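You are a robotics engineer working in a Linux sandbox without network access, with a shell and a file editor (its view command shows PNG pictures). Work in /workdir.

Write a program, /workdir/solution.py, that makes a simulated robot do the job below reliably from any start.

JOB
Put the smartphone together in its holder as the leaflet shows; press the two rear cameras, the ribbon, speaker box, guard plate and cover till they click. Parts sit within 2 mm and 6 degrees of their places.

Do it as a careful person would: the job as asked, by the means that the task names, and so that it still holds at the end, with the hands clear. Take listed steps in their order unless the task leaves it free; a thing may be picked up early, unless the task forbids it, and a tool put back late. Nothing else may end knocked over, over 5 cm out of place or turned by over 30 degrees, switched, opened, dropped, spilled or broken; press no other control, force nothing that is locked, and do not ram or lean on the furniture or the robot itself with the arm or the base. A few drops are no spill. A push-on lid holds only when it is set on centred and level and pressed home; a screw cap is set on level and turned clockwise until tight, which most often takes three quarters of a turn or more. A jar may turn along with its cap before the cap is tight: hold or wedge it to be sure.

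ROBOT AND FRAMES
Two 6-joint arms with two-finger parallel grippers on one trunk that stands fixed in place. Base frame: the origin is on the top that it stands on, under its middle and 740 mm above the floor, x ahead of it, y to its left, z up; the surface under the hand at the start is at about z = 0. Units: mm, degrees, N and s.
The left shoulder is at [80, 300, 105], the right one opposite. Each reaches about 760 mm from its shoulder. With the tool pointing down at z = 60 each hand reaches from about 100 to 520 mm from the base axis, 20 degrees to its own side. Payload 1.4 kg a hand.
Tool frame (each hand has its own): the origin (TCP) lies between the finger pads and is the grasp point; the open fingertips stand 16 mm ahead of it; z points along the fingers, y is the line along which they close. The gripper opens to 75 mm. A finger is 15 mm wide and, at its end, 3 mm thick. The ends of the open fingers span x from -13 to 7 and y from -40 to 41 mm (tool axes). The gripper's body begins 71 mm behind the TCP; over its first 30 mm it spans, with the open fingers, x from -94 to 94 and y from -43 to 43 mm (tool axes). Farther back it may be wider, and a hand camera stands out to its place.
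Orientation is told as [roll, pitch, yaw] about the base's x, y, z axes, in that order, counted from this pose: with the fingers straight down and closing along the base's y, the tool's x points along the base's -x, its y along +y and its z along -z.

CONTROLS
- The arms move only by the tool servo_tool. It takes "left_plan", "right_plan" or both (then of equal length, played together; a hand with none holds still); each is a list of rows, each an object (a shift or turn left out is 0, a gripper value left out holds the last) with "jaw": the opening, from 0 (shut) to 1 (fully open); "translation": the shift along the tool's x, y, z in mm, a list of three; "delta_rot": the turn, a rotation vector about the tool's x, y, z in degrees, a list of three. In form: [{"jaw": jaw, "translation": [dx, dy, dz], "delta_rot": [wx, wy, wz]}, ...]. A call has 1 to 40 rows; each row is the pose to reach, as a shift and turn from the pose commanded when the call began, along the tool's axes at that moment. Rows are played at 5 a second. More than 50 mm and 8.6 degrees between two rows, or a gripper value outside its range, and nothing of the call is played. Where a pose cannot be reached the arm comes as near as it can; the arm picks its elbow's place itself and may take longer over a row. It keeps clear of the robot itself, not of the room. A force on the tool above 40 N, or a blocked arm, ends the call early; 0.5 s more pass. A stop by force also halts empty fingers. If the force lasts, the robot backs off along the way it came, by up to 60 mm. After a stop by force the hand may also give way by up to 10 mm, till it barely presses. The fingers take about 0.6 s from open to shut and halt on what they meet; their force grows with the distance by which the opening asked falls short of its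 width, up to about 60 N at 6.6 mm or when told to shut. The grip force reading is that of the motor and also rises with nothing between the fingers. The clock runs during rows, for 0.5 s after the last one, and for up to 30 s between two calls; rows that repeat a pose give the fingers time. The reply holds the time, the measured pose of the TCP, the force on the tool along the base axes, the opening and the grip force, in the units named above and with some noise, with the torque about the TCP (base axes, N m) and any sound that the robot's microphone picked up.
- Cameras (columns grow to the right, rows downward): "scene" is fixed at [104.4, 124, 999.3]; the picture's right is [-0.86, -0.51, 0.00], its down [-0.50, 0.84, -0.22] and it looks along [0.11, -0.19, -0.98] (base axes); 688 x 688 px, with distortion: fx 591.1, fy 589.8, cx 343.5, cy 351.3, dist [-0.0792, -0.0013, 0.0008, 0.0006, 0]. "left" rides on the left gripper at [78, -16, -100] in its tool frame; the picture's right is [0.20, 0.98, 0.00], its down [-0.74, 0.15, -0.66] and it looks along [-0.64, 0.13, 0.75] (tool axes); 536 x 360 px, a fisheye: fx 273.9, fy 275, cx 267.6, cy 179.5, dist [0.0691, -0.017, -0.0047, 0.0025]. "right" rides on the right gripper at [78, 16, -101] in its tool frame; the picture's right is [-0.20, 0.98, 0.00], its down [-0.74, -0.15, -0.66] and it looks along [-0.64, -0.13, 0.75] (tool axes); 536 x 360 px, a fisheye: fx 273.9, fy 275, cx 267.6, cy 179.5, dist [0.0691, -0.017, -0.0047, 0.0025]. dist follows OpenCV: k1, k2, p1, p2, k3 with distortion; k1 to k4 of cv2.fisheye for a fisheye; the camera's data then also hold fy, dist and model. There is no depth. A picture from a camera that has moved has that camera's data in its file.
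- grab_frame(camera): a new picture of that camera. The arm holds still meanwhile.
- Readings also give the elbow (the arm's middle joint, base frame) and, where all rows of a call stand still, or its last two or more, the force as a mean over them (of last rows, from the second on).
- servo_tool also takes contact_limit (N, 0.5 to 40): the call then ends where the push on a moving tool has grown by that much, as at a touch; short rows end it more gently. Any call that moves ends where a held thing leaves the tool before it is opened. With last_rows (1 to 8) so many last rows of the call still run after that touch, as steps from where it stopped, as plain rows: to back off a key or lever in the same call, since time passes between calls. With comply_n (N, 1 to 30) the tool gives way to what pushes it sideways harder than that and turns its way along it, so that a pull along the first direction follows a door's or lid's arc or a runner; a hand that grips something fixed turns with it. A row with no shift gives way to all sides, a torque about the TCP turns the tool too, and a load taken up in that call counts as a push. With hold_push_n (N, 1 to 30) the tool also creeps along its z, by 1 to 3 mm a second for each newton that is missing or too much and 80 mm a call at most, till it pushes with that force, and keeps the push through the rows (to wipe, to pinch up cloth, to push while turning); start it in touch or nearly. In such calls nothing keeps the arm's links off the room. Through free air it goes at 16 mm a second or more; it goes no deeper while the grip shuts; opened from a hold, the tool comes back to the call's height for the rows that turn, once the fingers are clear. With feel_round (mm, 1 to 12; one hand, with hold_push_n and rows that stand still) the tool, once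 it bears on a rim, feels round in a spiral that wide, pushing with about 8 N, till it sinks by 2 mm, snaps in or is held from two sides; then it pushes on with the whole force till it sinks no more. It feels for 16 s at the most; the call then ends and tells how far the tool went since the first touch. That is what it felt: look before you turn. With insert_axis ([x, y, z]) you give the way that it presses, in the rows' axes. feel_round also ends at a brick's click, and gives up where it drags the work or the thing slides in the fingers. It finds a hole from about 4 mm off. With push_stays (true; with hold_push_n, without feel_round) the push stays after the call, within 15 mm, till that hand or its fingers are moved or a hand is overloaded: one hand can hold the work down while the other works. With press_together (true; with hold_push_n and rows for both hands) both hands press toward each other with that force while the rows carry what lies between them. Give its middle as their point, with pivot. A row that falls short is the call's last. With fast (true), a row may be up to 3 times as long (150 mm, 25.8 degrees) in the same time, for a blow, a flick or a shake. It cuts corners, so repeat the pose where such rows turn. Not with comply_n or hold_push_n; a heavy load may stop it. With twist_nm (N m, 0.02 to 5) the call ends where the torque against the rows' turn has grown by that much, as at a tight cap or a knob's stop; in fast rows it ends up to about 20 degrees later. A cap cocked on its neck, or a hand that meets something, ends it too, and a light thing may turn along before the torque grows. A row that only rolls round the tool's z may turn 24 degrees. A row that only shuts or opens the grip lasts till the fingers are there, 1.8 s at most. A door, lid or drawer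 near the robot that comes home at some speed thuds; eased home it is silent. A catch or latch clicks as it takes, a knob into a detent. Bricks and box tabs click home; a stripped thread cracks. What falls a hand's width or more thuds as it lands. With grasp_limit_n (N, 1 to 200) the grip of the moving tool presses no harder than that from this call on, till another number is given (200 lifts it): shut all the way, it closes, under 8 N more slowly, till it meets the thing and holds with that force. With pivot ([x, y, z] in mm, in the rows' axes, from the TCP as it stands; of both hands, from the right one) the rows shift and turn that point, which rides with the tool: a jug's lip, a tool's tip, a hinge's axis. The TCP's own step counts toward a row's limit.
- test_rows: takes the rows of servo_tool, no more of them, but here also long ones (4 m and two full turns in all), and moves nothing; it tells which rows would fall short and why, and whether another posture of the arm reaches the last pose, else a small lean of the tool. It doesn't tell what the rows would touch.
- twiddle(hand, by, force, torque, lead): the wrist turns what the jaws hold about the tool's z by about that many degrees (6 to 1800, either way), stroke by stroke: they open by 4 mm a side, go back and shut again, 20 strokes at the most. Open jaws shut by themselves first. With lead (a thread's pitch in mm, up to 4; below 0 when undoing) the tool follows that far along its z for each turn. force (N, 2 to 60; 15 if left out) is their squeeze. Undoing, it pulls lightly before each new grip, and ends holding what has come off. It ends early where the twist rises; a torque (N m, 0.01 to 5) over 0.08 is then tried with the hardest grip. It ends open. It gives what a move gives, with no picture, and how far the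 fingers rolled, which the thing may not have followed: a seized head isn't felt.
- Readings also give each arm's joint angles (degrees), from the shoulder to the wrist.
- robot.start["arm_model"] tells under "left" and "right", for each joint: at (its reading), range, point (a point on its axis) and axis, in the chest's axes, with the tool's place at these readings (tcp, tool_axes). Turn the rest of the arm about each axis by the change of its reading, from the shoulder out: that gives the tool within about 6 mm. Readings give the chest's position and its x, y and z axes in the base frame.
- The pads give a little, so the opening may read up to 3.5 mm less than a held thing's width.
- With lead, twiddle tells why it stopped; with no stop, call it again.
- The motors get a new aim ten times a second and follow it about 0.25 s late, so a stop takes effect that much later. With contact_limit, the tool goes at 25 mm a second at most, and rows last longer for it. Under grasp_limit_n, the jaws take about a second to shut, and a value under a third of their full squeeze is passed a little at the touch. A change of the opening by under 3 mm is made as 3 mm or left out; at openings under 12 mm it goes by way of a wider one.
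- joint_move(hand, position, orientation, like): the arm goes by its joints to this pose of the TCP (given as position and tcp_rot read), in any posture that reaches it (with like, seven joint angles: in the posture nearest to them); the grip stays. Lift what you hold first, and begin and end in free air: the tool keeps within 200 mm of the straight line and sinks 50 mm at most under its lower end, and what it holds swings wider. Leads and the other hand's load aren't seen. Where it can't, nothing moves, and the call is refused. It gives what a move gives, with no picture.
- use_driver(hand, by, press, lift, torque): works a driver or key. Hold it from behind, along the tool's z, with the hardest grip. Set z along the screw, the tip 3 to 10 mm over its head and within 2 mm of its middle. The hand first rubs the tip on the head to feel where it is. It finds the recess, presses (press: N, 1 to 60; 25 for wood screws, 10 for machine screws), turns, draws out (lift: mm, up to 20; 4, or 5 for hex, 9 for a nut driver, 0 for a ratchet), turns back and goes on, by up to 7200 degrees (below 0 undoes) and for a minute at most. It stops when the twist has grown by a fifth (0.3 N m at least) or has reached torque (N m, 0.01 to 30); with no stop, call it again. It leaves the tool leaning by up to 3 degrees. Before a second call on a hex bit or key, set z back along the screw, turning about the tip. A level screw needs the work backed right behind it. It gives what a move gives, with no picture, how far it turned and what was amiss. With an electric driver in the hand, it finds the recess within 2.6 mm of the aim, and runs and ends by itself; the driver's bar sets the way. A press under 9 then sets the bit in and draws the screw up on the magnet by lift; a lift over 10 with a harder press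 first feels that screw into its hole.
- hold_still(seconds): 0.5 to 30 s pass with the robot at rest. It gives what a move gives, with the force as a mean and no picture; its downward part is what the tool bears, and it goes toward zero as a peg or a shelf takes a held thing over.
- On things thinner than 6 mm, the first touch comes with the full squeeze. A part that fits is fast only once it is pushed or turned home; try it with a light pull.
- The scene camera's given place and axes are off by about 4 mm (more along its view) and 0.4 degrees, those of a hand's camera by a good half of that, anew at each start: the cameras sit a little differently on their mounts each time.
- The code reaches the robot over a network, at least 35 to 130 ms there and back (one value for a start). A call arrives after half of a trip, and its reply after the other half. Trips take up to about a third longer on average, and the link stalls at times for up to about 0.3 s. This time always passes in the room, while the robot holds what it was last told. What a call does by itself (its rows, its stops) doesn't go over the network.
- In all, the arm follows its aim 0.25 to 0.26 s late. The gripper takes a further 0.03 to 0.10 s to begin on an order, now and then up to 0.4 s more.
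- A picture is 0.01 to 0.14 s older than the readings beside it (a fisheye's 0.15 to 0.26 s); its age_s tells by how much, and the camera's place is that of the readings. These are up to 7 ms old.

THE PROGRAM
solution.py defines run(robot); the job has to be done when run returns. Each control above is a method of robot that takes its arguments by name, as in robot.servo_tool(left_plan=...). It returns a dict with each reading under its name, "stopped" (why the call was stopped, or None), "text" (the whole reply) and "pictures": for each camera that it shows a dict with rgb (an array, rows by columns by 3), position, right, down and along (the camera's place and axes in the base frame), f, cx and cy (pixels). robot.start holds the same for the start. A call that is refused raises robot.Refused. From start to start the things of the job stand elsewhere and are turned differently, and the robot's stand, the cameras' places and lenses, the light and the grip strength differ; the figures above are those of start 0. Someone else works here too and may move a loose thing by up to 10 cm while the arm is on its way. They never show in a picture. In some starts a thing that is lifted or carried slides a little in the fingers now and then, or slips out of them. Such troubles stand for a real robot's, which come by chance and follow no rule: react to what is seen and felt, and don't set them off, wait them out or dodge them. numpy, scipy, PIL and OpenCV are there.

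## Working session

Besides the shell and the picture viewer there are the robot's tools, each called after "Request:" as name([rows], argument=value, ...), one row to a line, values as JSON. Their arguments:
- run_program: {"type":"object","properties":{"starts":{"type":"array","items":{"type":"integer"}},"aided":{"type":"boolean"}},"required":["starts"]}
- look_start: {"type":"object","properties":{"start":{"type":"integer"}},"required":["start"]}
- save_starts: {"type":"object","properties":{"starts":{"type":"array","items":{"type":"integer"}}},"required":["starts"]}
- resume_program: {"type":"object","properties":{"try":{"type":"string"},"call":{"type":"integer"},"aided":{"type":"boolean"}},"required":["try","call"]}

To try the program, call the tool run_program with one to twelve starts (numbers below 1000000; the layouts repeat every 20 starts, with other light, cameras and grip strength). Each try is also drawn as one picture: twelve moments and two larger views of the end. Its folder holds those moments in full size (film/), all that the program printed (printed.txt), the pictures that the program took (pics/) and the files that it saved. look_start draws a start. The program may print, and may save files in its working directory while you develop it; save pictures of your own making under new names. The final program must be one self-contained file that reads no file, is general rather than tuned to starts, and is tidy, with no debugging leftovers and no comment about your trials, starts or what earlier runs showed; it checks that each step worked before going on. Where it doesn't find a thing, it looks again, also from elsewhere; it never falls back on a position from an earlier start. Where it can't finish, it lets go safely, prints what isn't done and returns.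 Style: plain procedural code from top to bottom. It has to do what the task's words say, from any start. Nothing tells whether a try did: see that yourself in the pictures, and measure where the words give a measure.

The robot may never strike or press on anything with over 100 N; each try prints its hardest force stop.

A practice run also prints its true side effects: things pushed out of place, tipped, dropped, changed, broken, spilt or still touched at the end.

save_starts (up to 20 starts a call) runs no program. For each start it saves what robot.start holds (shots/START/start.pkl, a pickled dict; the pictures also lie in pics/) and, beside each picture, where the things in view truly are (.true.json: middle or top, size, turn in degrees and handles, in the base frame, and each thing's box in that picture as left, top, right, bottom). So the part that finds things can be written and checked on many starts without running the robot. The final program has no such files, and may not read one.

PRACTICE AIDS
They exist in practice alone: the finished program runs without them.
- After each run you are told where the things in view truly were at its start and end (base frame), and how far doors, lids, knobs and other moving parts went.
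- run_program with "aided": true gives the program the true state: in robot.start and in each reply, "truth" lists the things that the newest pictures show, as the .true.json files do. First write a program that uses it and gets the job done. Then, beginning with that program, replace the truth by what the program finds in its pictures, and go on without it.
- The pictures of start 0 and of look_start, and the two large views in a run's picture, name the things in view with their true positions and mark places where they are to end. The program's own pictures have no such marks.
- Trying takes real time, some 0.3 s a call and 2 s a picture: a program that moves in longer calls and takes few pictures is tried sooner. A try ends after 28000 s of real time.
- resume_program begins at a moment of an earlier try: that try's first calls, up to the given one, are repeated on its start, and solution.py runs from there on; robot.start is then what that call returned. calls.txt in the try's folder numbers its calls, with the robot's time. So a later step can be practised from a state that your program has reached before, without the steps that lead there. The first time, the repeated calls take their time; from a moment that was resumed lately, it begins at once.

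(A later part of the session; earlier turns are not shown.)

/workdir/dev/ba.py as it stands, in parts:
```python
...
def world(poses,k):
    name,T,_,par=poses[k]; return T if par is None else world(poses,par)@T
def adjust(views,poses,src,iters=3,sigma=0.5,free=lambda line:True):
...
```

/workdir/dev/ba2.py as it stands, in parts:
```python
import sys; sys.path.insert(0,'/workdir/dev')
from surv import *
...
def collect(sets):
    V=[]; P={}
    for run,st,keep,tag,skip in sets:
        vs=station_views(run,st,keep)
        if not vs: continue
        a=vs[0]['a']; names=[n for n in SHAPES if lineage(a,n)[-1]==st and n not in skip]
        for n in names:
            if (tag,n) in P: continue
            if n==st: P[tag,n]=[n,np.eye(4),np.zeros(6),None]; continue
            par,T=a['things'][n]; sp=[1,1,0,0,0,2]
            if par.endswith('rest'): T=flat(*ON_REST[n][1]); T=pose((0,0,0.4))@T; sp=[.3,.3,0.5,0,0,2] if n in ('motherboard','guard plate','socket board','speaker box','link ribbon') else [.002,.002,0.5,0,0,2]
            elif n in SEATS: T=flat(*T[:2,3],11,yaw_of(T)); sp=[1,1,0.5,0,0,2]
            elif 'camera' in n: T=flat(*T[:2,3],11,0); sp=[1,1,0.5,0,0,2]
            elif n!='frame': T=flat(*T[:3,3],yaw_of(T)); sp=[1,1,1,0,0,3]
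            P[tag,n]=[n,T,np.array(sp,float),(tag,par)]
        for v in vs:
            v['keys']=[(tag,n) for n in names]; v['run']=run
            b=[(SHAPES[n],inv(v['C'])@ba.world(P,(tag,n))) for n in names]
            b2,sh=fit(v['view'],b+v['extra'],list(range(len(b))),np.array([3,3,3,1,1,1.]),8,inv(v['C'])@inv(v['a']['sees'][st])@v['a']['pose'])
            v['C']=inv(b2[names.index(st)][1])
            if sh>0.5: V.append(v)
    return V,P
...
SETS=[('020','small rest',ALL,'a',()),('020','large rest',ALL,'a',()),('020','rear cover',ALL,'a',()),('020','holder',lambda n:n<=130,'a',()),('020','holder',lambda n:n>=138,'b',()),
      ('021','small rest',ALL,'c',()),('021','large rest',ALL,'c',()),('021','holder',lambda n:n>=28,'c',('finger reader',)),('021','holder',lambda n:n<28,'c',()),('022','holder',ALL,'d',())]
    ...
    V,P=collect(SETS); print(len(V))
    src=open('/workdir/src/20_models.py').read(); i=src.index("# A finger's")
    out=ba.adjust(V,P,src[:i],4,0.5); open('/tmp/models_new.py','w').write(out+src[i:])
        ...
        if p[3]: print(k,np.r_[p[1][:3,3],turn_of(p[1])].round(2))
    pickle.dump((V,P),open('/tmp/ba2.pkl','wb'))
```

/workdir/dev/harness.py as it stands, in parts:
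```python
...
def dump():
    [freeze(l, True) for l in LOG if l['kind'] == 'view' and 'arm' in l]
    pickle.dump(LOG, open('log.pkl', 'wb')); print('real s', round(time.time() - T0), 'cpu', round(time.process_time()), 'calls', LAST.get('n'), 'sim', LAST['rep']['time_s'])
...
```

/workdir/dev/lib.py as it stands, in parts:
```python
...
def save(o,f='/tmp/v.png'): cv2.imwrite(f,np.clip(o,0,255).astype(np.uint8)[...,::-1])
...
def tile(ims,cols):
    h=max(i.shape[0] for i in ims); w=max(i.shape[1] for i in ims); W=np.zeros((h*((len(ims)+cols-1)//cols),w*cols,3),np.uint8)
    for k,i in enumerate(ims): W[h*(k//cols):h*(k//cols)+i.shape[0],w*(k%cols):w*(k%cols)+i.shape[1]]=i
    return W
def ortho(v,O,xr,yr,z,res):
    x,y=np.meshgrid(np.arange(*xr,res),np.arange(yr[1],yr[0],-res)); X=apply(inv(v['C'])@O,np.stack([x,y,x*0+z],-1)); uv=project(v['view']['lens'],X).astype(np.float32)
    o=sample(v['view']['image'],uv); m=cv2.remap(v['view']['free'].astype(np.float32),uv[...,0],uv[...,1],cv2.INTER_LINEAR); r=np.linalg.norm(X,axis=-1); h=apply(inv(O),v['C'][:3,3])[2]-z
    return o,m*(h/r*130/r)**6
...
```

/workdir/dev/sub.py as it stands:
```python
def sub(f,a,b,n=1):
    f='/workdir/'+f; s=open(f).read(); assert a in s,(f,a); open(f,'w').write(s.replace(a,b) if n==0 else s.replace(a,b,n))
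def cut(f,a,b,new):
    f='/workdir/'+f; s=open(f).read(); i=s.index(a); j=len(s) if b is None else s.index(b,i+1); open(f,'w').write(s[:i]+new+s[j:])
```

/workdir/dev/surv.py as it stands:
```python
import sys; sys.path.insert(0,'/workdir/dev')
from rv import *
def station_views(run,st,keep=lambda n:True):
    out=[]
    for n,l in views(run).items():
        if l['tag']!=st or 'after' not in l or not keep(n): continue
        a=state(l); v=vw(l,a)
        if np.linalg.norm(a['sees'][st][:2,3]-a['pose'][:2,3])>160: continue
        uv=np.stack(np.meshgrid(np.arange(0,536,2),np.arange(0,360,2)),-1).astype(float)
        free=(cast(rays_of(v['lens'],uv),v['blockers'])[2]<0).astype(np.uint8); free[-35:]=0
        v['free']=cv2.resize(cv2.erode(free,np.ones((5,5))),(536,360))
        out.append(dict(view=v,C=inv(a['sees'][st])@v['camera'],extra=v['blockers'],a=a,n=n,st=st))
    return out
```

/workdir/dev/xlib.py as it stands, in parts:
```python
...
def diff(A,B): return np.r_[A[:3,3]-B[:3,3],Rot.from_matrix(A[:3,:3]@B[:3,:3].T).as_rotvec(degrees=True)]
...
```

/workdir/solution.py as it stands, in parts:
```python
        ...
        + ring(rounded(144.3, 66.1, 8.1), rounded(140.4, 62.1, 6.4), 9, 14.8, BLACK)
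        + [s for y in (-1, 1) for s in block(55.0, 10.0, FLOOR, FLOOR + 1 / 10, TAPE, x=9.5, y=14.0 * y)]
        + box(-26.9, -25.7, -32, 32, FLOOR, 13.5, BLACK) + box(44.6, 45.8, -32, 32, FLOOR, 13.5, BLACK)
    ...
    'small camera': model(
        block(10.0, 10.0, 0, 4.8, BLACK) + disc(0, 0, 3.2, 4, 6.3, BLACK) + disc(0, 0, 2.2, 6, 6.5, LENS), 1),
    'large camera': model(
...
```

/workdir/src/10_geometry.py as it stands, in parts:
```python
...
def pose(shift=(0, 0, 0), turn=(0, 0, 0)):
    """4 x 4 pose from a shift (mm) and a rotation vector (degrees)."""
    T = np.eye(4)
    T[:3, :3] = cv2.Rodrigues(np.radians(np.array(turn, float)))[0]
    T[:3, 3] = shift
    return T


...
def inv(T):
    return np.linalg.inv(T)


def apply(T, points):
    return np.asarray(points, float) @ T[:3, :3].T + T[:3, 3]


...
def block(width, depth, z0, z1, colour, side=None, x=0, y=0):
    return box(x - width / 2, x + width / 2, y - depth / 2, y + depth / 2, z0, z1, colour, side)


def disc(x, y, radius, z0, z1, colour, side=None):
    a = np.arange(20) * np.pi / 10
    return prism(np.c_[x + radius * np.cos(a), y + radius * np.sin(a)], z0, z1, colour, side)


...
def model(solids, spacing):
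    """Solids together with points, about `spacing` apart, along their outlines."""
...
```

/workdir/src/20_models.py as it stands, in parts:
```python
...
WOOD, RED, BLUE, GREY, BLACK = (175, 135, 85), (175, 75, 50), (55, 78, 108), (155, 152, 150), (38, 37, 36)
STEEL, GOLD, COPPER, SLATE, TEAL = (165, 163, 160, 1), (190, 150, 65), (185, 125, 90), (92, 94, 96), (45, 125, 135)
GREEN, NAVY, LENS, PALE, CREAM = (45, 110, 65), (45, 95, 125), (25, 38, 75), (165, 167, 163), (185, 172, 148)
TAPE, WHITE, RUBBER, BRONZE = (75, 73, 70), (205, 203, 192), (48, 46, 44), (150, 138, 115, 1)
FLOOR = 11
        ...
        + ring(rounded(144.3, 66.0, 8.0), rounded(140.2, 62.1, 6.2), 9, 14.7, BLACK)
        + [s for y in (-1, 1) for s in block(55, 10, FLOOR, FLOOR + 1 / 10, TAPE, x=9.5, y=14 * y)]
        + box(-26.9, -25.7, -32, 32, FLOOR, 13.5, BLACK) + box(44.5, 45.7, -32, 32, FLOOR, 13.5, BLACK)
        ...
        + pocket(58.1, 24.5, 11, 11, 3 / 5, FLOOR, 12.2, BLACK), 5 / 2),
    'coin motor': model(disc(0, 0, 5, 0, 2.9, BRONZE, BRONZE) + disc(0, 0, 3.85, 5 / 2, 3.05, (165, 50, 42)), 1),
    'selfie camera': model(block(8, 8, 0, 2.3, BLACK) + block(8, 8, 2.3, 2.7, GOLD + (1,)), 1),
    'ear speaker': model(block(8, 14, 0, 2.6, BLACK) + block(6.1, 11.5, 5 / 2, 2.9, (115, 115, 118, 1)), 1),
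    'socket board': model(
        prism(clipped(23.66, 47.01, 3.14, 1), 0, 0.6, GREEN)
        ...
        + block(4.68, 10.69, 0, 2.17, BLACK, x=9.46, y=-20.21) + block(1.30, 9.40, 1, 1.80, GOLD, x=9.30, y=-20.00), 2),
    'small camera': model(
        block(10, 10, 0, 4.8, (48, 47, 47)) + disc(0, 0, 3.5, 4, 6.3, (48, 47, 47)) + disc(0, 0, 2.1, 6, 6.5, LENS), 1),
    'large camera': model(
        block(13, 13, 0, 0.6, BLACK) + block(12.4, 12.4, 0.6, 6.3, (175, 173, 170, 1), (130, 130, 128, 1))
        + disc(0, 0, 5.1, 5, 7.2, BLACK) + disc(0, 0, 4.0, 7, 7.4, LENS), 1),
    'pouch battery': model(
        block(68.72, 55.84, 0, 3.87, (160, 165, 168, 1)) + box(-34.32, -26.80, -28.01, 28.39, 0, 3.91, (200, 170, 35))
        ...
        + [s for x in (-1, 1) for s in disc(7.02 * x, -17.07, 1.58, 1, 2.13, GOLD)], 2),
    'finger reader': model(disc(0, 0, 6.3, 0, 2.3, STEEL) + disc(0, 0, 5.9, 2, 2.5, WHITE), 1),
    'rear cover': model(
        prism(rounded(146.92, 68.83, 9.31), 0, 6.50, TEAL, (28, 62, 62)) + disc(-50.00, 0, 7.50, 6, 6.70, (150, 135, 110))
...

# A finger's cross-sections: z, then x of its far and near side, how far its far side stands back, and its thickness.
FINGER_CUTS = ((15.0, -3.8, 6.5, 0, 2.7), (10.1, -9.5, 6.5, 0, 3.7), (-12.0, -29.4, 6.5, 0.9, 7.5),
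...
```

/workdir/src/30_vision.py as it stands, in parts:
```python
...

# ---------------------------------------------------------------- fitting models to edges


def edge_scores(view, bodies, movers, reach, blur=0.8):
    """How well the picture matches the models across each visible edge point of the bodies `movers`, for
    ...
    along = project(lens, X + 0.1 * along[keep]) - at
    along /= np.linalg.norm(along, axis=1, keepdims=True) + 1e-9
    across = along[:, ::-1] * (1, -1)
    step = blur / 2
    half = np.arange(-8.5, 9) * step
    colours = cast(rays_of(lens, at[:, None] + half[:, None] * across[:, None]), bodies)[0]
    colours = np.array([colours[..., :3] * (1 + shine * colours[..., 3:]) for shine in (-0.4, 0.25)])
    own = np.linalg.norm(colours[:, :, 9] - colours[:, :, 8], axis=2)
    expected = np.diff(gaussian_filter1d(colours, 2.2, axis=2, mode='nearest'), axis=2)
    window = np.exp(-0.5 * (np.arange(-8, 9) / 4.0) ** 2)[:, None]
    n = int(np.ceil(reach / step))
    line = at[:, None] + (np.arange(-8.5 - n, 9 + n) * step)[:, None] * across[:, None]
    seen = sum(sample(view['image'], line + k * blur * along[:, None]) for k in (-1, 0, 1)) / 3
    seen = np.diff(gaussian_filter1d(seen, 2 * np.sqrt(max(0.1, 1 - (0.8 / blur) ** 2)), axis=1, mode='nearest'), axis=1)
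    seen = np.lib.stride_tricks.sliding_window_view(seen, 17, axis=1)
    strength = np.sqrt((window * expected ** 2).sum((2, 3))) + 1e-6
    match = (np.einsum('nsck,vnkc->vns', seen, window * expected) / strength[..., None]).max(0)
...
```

```bash
cd /workdir; python - <<'E'
import sys; sys.path.insert(0,'/workdir/dev')
from sub import *
sub('src/30_vision.py',"expected = np.diff(gaussian_filter1d(colours, 2.2, axis=2, mode='nearest'), axis=2)","expected = np.diff(gaussian_filter1d(colours ** GAMMA, 2.2, axis=2, mode='nearest') ** (1 / GAMMA), axis=2)")
sub('src/30_vision.py',"# ---------------------------------------------------------------- fitting models to edges\n","# ---------------------------------------------------------------- fitting models to edges\n\nGAMMA = 1.0  # blur acts on the light itself, so bright areas grow at the cost of dark ones\n")
f='src/20_models.py'
sub(f,"block(8, 14, 0, 2.6","block(8.0, 14.0, 0, 2.6"); sub(f,"block(10, 10, 0, 4.8","block(10.0, 10.0, 0, 4.8")
sub(f,"block(55, 10, FLOOR","block(55.0, 10.0, FLOOR")
E
cat > dev/ba3.py <<'E'
import sys; sys.path.insert(0,'/workdir/dev')
from ba2 import *
import lib
lib.GAMMA=float(sys.argv[1])
V,P=collect(SETS); src=open('/workdir/src/20_models.py').read(); i=src.index("# A finger's")
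out=ba.adjust(V,P,src[:i],4,0.5); open('/tmp/models_%s.py'%sys.argv[1],'w').write(out+src[i:])
print({k[1][:8]:round(float(p[1][2,3]),2) for k,p in P.items() if k[0]=='a'}); print({k[1][:8]:round(float(p[1][2,3]),2) for k,p in P.items() if k[0]=='d'})
pickle.dump((V,P),open('/tmp/ba_%s.pkl'%sys.argv[1],'wb'))
E
for g in 1.6 2.2; do OMP_NUM_THREADS=1 OPENBLAS_NUM_THREADS=1 python dev/ba3.py $g > /tmp/o$g & done; wait; for g in 1.6 2.2; do cat /tmp/o$g; grep -E "ear speaker': model|selfie camera': model|48, 47, 47|TAPE, x|FLOOR, 1[0-9.]*, BLACK\) \+ box|ring\(rounded|168, 1\)|pedestals = " /tmp/models_$g.py; done
```

```text
iter 0 share 0.73 mad 0.171 121750
iter 1 share 0.8 mad 0.157 121991
iter 2 share 0.8 mad 0.155 119927
iter 3 share 0.81 mad 0.157 120704
{'selfie c': 12.36, 'ear spea': 11.76, 'motherbo': 11.79, 'small ca': 11.51, 'large ca': 11.69, 'guard pl': 11.96, 'finger r': 12.45, 'small re': -0.0, 'coin mot': 11.85, 'socket b': 11.72, 'pouch ba': 11.97, 'link rib': 10.32, 'speaker ': 11.76, 'large re': -0.0, 'rear cov': 0.0, 'holder': 0.0, 'frame': 0.0}
{'holder': 0.0, 'frame': 0.05, 'coin mot': 10.97, 'selfie c': 11.83, 'ear spea': 10.67, 'socket b': 11.08, 'motherbo': 10.99, 'small ca': 10.84, 'large ca': 10.89, 'pouch ba': 11.24, 'link rib': 14.39}
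        + ring(rounded(144.70, 65.96, 8.17), rounded(139.71, 61.62, 5.98), 9, 14.30, BLACK)
        + [s for y in (-1, 1) for s in block(55.04, 10.09, FLOOR, FLOOR + 1 / 10, TAPE, x=9.48, y=14 * y)]
        + box(-27.10, -25.52, -32, 32, FLOOR, 13.20, BLACK) + box(44.24, 45.78, -32, 32, FLOOR, 13.51, BLACK)
    'selfie camera': model(block(8, 8, 0, 1.70, BLACK) + block(8, 8, 2.30, 1.71, GOLD + (1,)), 1),
    'ear speaker': model(block(7.74, 13.79, 0, 2.40, BLACK) + block(5.84, 11.04, 5 / 2, 3.01, (115, 115, 118, 1)), 1),
        block(10.01, 10.09, 0, 5.11, (48, 47, 47)) + disc(0, 0, 3.52, 4, 6.54, (48, 47, 47)) + disc(0, 0, 2.06, 6, 7.26, LENS), 1),
        block(68.45, 55.46, 0, 3.58, (160, 165, 168, 1)) + box(-34.24, -26.56, -27.83, 28.71, 0, 3.55, (200, 170, 35))
    pedestals = [block(width, depth, 4, 10.89 if z == 11 else 10.87, colour, x=x, y=y + offset)[0]
iter 0 share 0.68 mad 0.183 121797
iter 1 share 0.79 mad 0.163 119826
iter 2 share 0.79 mad 0.157 116781
iter 3 share 0.8 mad 0.16 117692
{'selfie c': 12.39, 'ear spea': 11.72, 'motherbo': 11.83, 'small ca': 11.42, 'large ca': 11.65, 'guard pl': 11.94, 'finger r': 12.42, 'small re': -0.0, 'coin mot': 11.83, 'socket b': 11.79, 'pouch ba': 12.09, 'link rib': 10.35, 'speaker ': 11.67, 'large re': 0.0, 'rear cov': -0.0, 'holder': 0.0, 'frame': 0.0}
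{'holder': 0.0, 'frame': 0.05, 'coin mot': 10.94, 'selfie c': 11.89, 'ear spea': 10.57, 'socket b': 11.08, 'motherbo': 10.98, 'small ca': 10.84, 'large ca': 10.82, 'pouch ba': 11.36, 'link rib': 14.42}
        + ring(rounded(144.85, 66.15, 8.28), rounded(139.40, 61.44, 6.09), 9, 14.33, BLACK)
        + [s for y in (-1, 1) for s in block(55.15, 10.21, FLOOR, FLOOR + 1 / 10, TAPE, x=9.45, y=14 * y)]
        + box(-27.23, -25.41, -32, 32, FLOOR, 13.28, BLACK) + box(44.10, 45.85, -32, 32, FLOOR, 13.56, BLACK)
    'selfie camera': model(block(8, 8, 0, 1.84, BLACK) + block(8, 8, 2.30, 1.80, GOLD + (1,)), 1),
    'ear speaker': model(block(7.89, 13.95, 0, 2.43, BLACK) + block(5.73, 10.96, 5 / 2, 3.16, (115, 115, 118, 1)), 1),
        block(10.11, 10.12, 0, 5.32, (48, 47, 47)) + disc(0, 0, 3.56, 4, 6.71, (48, 47, 47)) + disc(0, 0, 2.13, 6, 7.46, LENS), 1),
        block(68.31, 55.37, 0, 3.52, (160, 165, 168, 1)) + box(-34.16, -26.47, -27.82, 28.74, 0, 3.49, (200, 170, 35))
    pedestals = [block(width, depth, 4, 11.04 if z == 11 else 11.00, colour, x=x, y=y + offset)[0]
```

```bash
cd /workdir; cp /tmp/models_2.2.py src/20_models.py; python - <<'E'
import sys,re; sys.path.insert(0,'/workdir/dev')
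from sub import *
sub('src/30_vision.py',"GAMMA = 1.0","GAMMA = 2.0")
f='src/20_models.py'
cut(f,"    'coin motor': model(","    'socket board': model(",'''    'coin motor': model([s for h in [2.9] for s in disc(0, 0, 5, 0, h - 1 / 10, BRONZE, BRONZE) + disc(0, 0, 3.7, h - 1 / 2, h, (165, 50, 42))], 1),
    'selfie camera': model([s for h in [2.5] for s in block(8, 8, 0, h - 3 / 10, BLACK) + block(8, 8, h - 3 / 10, h, GOLD + (1,))], 1),
    'ear speaker': model([s for h in [2.7] for s in block(8, 14, 0, h - 1 / 5, BLACK) + block(5.8, 11.0, h - 1 / 2, h, (115, 115, 118, 1))], 1),
''')
cut(f,"    'small camera': model(","    'pouch battery': model(",'''    'small camera': model(
        block(10, 10, 0, 4.9, (48, 47, 47)) + [s for h in [6.6] for s in disc(0, 0, 3.5, 4, h - 1 / 5, (48, 47, 47)) + disc(0, 0, 2.1, h - 1 / 2, h, LENS)], 1),
    'large camera': model(
        block(13, 13, 0, 3 / 5, BLACK) + [s for w in [12.3] for s in block(w, w, 3 / 5, 6.0, (175, 173, 170, 1), (130, 130, 128, 1))]
        + [s for h in [7.3] for s in disc(0, 0, 5.1, 5, h - 1 / 5, BLACK) + disc(0, 0, 4, h - 1 / 2, h, LENS)], 1),
''')
cut(f,"    'finger reader': model(","    'rear cover': model(","    'finger reader': model([s for h in [2.4] for s in disc(0, 0, 6.2, 0, h - 1 / 5, STEEL) + disc(0, 0, 5.8, h - 1 / 2, h, WHITE)], 1),\n")
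s=open('/workdir/'+f).read(); s=re.sub(r"block\(55\.\d+, 10\.\d+, FLOOR","block(55, 10, FLOOR",s); s=re.sub(r"4, 11.04 if z == 11 else 11.00,","4, 11,",s); open('/workdir/'+f,'w').write(s)
sub('dev/ba2.py',"T=pose((0,0,0.4))@T; sp=[.3,.3,0.5,0,0,2]","T=pose((0,0,0.8+0.5*(n=='link ribbon')))@T; sp=[.3,.3,0.3*(n=='link ribbon'),0,0,2]")
sub('dev/ba2.py',"[.002,.002,0.5,0,0,2]","[.002,.002,0,0,0,2]")
sub('dev/ba2.py',"sp=[1,1,0.5,0,0,2]\n            elif 'camera'","sp=[1,1,0.5*(n=='pouch battery'),0,0,2]\n            elif 'camera'")
sub('dev/ba2.py',"sp=[1,1,0.5,0,0,2]\n            elif n!=","sp=[1,1,0,0,0,2]\n            elif n!=")
E
python dev/ba2.py;  sed -n '/^SHAPES = /,/^SHAPES.update/p' /tmp/models_new.py
```

```text
142
iter 0 share 0.73 mad 0.182 115665
iter 1 share 0.77 mad 0.163 119826
iter 2 share 0.8 mad 0.162 120178
iter 3 share 0.8 mad 0.162 120016
('a', 'selfie camera') [  0.   -15.    11.8   -0.     0.    -0.29]
('a', 'ear speaker') [-55.  -15.   11.8   0.    0.    0. ]
('a', 'motherboard') [-42.2   70.97  11.8    0.     0.     0.02]
('a', 'small camera') [ 35.   -80.    11.8    0.    -0.     0.12]
('a', 'large camera') [-40.   -80.    11.8   -0.     0.     0.14]
('a', 'guard plate') [38.01 68.06 11.8   0.   -0.    0.04]
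('a', 'finger reader') [ 55.  -15.   11.8   0.    0.    0. ]
('a', 'coin motor') [52.  70.  11.8  0.   0.   0. ]
('a', 'socket board') [-41.85 -15.16  11.8   -0.     0.    -0.09]
('a', 'pouch battery') [-32.    70.    11.8   -0.     0.    -0.05]
('a', 'link ribbon') [  0.1  -84.94  10.48  -0.     0.    -0.05]
('a', 'speaker box') [ 38.05 -14.86  11.8   -0.    -0.     0.06]
('a', 'frame') [ 0.03 -0.12  0.    0.    0.   -0.01]
('b', 'frame') [-0.93  0.31  0.    0.02  0.   -0.49]
('c', 'frame') [ 0.2  -0.35  0.02 -0.03  0.09  0.05]
('c', 'coin motor') [58.5  23.76 11.    0.    0.   -0.02]
('c', 'selfie camera') [-64.56   8.5   11.     0.     0.     1.76]
('c', 'ear speaker') [-64.77  -6.99  11.    -0.    -0.     0.84]
('c', 'socket board') [57.88 -7.76 11.    0.    0.    0.13]
('c', 'motherboard') [-43.72  -0.36  11.    -0.     0.    -0.4 ]
('c', 'small camera') [-47.63  23.2   11.     0.    -0.     0.48]
('c', 'large camera') [-62.42  23.41  11.     0.     0.    -0.57]
('c', 'pouch battery') [ 9.44  0.08 11.17  0.   -0.    0.11]
('c', 'link ribbon') [  8.44 -19.88  14.42   0.    -0.     1.59]
('c', 'guard plate') [-53.91  -7.74  14.03  -0.     0.    -3.72]
('c', 'speaker box') [58.    9.47 14.13  0.   -0.    1.5 ]
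('c', 'finger reader') [-48.99  -0.01  15.66   0.     0.     0.11]
('d', 'frame') [ 0.35 -0.39  0.05  0.01  0.06  0.08]
('d', 'coin motor') [57.77 24.06 11.   -0.    0.   -0.02]
('d', 'selfie camera') [-65.39   8.39  11.    -0.    -0.     1.59]
('d', 'ear speaker') [-65.03  -7.11  11.    -0.    -0.    -0.24]
('d', 'socket board') [57.69 -7.58 11.    0.   -0.    0.08]
('d', 'motherboard') [-43.66  -0.39  11.     0.    -0.    -0.05]
('d', 'small camera') [-47.69  23.21  11.     0.    -0.     1.17]
('d', 'large camera') [-62.43  23.34  11.     0.     0.    -0.45]
('d', 'pouch battery') [ 9.62 -0.04 11.07  0.   -0.    0.12]
('d', 'link ribbon') [  8.41 -19.84  14.46  -0.     0.     1.63]
SHAPES = {
    'holder': model(
        block(220, 150, 0, 1.21, RED) + block(183.90, 89.75, 1, 7.93, BLUE, BLUE)
        + [s for x in (-1, 1) for y in (-1, 1) for s in disc(85 * x, 38 * y, 3, 8, 9.34, STEEL)]
        + [s for x in (-1, 1) for y in (-1, 1) for s in block(24, 7, 7, 10.35, BLUE, BLUE, x=50 * x, y=36.94 * y)]
        + [s for x in (-1, 1) for s in block(7, 44, 7, 10.41, BLUE, BLUE, x=75.96 * x)], 5),
    'frame': model(
        prism(rounded(143, 65, 9), 9, FLOOR, GREY)
        + ring(rounded(144.64, 66.16, 8.19), rounded(139.04, 61.56, 5.99), 9, 14.40, BLACK)
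        + [s for y in (-1, 1) for s in block(55, 10, FLOOR, FLOOR + 1 / 10, TAPE, x=9.38, y=14 * y)]
        + box(-27.26, -25.47, -32, 32, FLOOR, 13.23, BLACK) + box(44.04, 45.72, -32, 32, FLOOR, 13.60, BLACK)
        + box(-26, 45, 28.69, 32, FLOOR, 14.27, GREY) + box(-26, 45, -32, -28.47, FLOOR, 13.22, GREY)
        + box(45, 71, 16.47, 19.27, FLOOR, 12.25, BLACK)
        + prism([(-71, -15), (-71, -27), (-66, -32), (-59.28, -32), (-59.28, -15)], FLOOR, 12.31, BLACK)
        + [s for y in (-19.83, -26.87) for s in disc(-65.14, y, 1.62, 13, 13.99, GOLD)]
        + pocket(-62.22, 23.22, 14, 14, 3 / 5, FLOOR, 10.75, BLACK) + pocket(-47.58, 23.12, 11, 11, 3 / 5, FLOOR, 12.16, BLACK)
        + pocket(-64.92, 8.54, 9, 9, 3 / 5, FLOOR, 12.23, BLACK) + pocket(-64.82, -6.68, 9, 15, 3 / 5, FLOOR, 11.84, BLACK)
        + pocket(57.86, 23.95, 11, 11, 3 / 5, FLOOR, 12.15, BLACK), 5 / 2),
    'coin motor': model([s for h in [2.59] for s in disc(0, 0, 5, 0, h - 1 / 10, BRONZE, BRONZE) + disc(0, 0, 3.67, h - 1 / 2, h, (165, 50, 42))], 1),
    'selfie camera': model([s for h in [2.70] for s in block(8, 8, 0, h - 3 / 10, BLACK) + block(8, 8, h - 3 / 10, h, GOLD + (1,))], 1),
    'ear speaker': model([s for h in [2.66] for s in block(8, 14, 0, h - 1 / 5, BLACK) + block(5.68, 10.92, h - 1 / 2, h, (115, 115, 118, 1))], 1),
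    'socket board': model(
        prism(clipped(23.78, 47.04, 3.19, 1), 0, 0.55, GREEN)
        + box(-11.63, -3.88, 4.19, 12.56, 0, 2.33, BLACK) + box(4.41, 11.15, 3.22, 11.28, 0, 2.47, STEEL)
        + block(3.45, 9.25, 0, 2.03, BLACK, x=-7.11, y=-12.52) + block(0.91, 9.40, 1, 2.04, GOLD, x=-7.00, y=-12.70), 2),
    'motherboard': model(
        block(31.79, 45.93, 0, 0.53, NAVY, y=-7.81) + box(2.59, 15.94, 15, 31.28, 0, -0.18, NAVY)
        + box(-15.15, 14.94, -10.73, 3.95, 0, 2.44, STEEL) + box(4.84, 13.49, 17.26, 28.02, 0, 2.00, STEEL)
        + box(-13.78, 1.97, -27.74, -12.99, 0, 2.02, COPPER)
        + block(4.76, 10.55, 0, 2.76, BLACK, x=9.42, y=-20.41) + block(1.30, 9.40, 1, 1.80, GOLD, x=9.30, y=-20.00), 2),
    'small camera': model(
        block(10, 10, 0, 4.99, (48, 47, 47)) + [s for h in [6.64] for s in disc(0, 0, 3.58, 4, h - 1 / 5, (48, 47, 47)) + disc(0, 0, 2.36, h - 1 / 2, h, LENS)], 1),
    'large camera': model(
        block(13, 13, 0, 3 / 5, BLACK) + [s for w in [12.23] for s in block(w, w, 3 / 5, 5.81, (175, 173, 170, 1), (130, 130, 128, 1))]
        + [s for h in [7.19] for s in disc(0, 0, 5.31, 5, h - 1 / 5, BLACK) + disc(0, 0, 4, h - 1 / 2, h, LENS)], 1),
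    'pouch battery': model(
        block(68.34, 55.31, 0, 3.75, (160, 165, 168, 1)) + box(-34.17, -26.47, -27.86, 28.46, 0, 3.74, (200, 170, 35))
        + box(-33.52, -28.48, 12.10, 21.17, 3, 4.25, BLACK), 3),
    'link ribbon': model(
        block(80, 10.17, 1, 1.43, (180, 115, 60))
        + [s for x in (-1, 1) for s in block(5.69, 11.11, 0, 1.36, WHITE, BLACK, x=42.44 * x)], 2),
    'guard plate': model(
        prism(clipped(31.72, 45.39, 4.22, 0), 0, 1.18, SLATE)
        + box(-11.08, 11.91, -18.08, -5.09, 0, 1.48, COPPER) + pocket(3.95, 7.92, 14.34, 14.28, 0.72, 0, 2.30, BLACK), 2),
    'speaker box': model(
        prism(clipped(23.72, 42.90, 4.55, 2), 0, 1.75, (48, 47, 45)) + box(-6.43, 7.51, 2.03, 16.96, 1, 2.20, STEEL)
        + [s for x in (-1, 1) for s in disc(7.00 * x, -17.00, 1.43, 1, 2.23, GOLD)], 2),
    'finger reader': model([s for h in [2.40] for s in disc(0, 0, 5.76, 0, h - 1 / 5, STEEL) + disc(0, 0, 5.63, h - 1 / 2, h, WHITE)], 1),
    'rear cover': model(
        prism(rounded(146.76, 68.97, 9.27), 0, 7.04, TEAL, (28, 62, 62)) + disc(-50.00, 0, 7.50, 6, 6.70, (150, 135, 110))
        + prism(rounded(32.15, 17.45, 3.40) + (-55.53, 23.29), 6, 8.44, BLACK)
        + disc(-62.26, 23.30, 5.59, 8, 8.86, STEEL) + disc(-62.37, 23.30, 4.41, 8, 8.63, LENS)
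        + disc(-47.52, 23.32, 4.16, 8, 8.92, STEEL) + disc(-47.60, 23.32, 3.12, 8, 8.68, LENS), 3),
}
# Each part's rest, its place there, and the size and offset of the pedestal under it.
ON_REST = {
    'coin motor': ('large rest', (52, 70, 11), (5.28, 4.96, 0)),
    'socket board': ('large rest', (-42, -15, 11), (14.31, 29.42, 0)),
    'pouch battery': ('large rest', (-32, 70, 11), (47.53, 36.86, 0)),
    'link ribbon': ('large rest', (0, -85, 9), (65.16, 6.46, 0)),
    'speaker box': ('large rest', (38, -15, 11), (14.15, 27.55, 0)),
    'selfie camera': ('small rest', (0, -15, 11), (4.16, 4.05, 0)),
    'ear speaker': ('small rest', (-55, -15, 11), (4.05, 8.36, 0)),
    'motherboard': ('small rest', (-42, 71, 11), (19.31, 31.52, -5.74)),
    'small camera': ('small rest', (35, -80, 11), (6.06, 5.95, 0)),
    'large camera': ('small rest', (-40, -80, 11), (8.03, 8.34, 0)),
    'guard plate': ('small rest', (38, 68, 11), (19.54, 30.91, 1.07)),
    'finger reader': ('small rest', (55, -15, 11), (7.05, 7.12, 0)),
}


def rest(name, colour):
    pedestals = [block(width, depth, 4, 11, colour, x=x, y=y + offset)[0]
                 for where, (x, y, z), (width, depth, offset) in ON_REST.values() if where == name]
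    return model(block(169.06, 229.03, 0, 4, colour) + pedestals, 3)


SHAPES.update({'small rest': rest('small rest', PALE), 'large rest': rest('large rest', CREAM)})
```

```bash
cd /workdir; python - <<'E'
import sys; sys.path.insert(0,'/workdir/dev')
from pz import *
V,P=pickle.load(open('/tmp/ba2.pkl','rb'))
ims=[]
for xr in ((-76,-36),(38,78)):
    c=[]
    for v in V:
        for tag in 'ab':
            if (tag,'frame') in v['keys']:
                O=ba.world(P,(tag,'frame')); 
                for yy in (18,):
                    eye=apply(inv(O),v['C'][:3,3])-(np.mean(xr),yy,12); o,m=ortho(v,O,xr,(-18,36),12.2,0.1)
                    if (m>0).mean()>0.9: c.append((np.hypot(*eye[:2])/eye[2],v['n'],eye,o))
    c.sort(key=lambda t:t[0])
    for t,n,eye,o in c[:4]:
        o=gam(o,1.4).copy()
        for x in range(int(np.ceil(xr[0]/5))*5,xr[1],5):
            cv2.putText(o,str(x),(int((x-xr[0])*10)-8,535),0,0.35,(255,255,0),1)
            for y in range(-15,36,5): cv2.circle(o,(int((x-xr[0])*10),int((36-y)*10)),1,(0,255,0),-1); cv2.putText(o,str(y),(0,int((36-y)*10)),0,0.35,(255,255,0),1)
        cv2.putText(o,'%d %s'%(n,eye.round()),(30,14),0,0.45,(255,255,0),1); ims.append(o)
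save(tile(ims,4))
E
```

```text
(no output)
```

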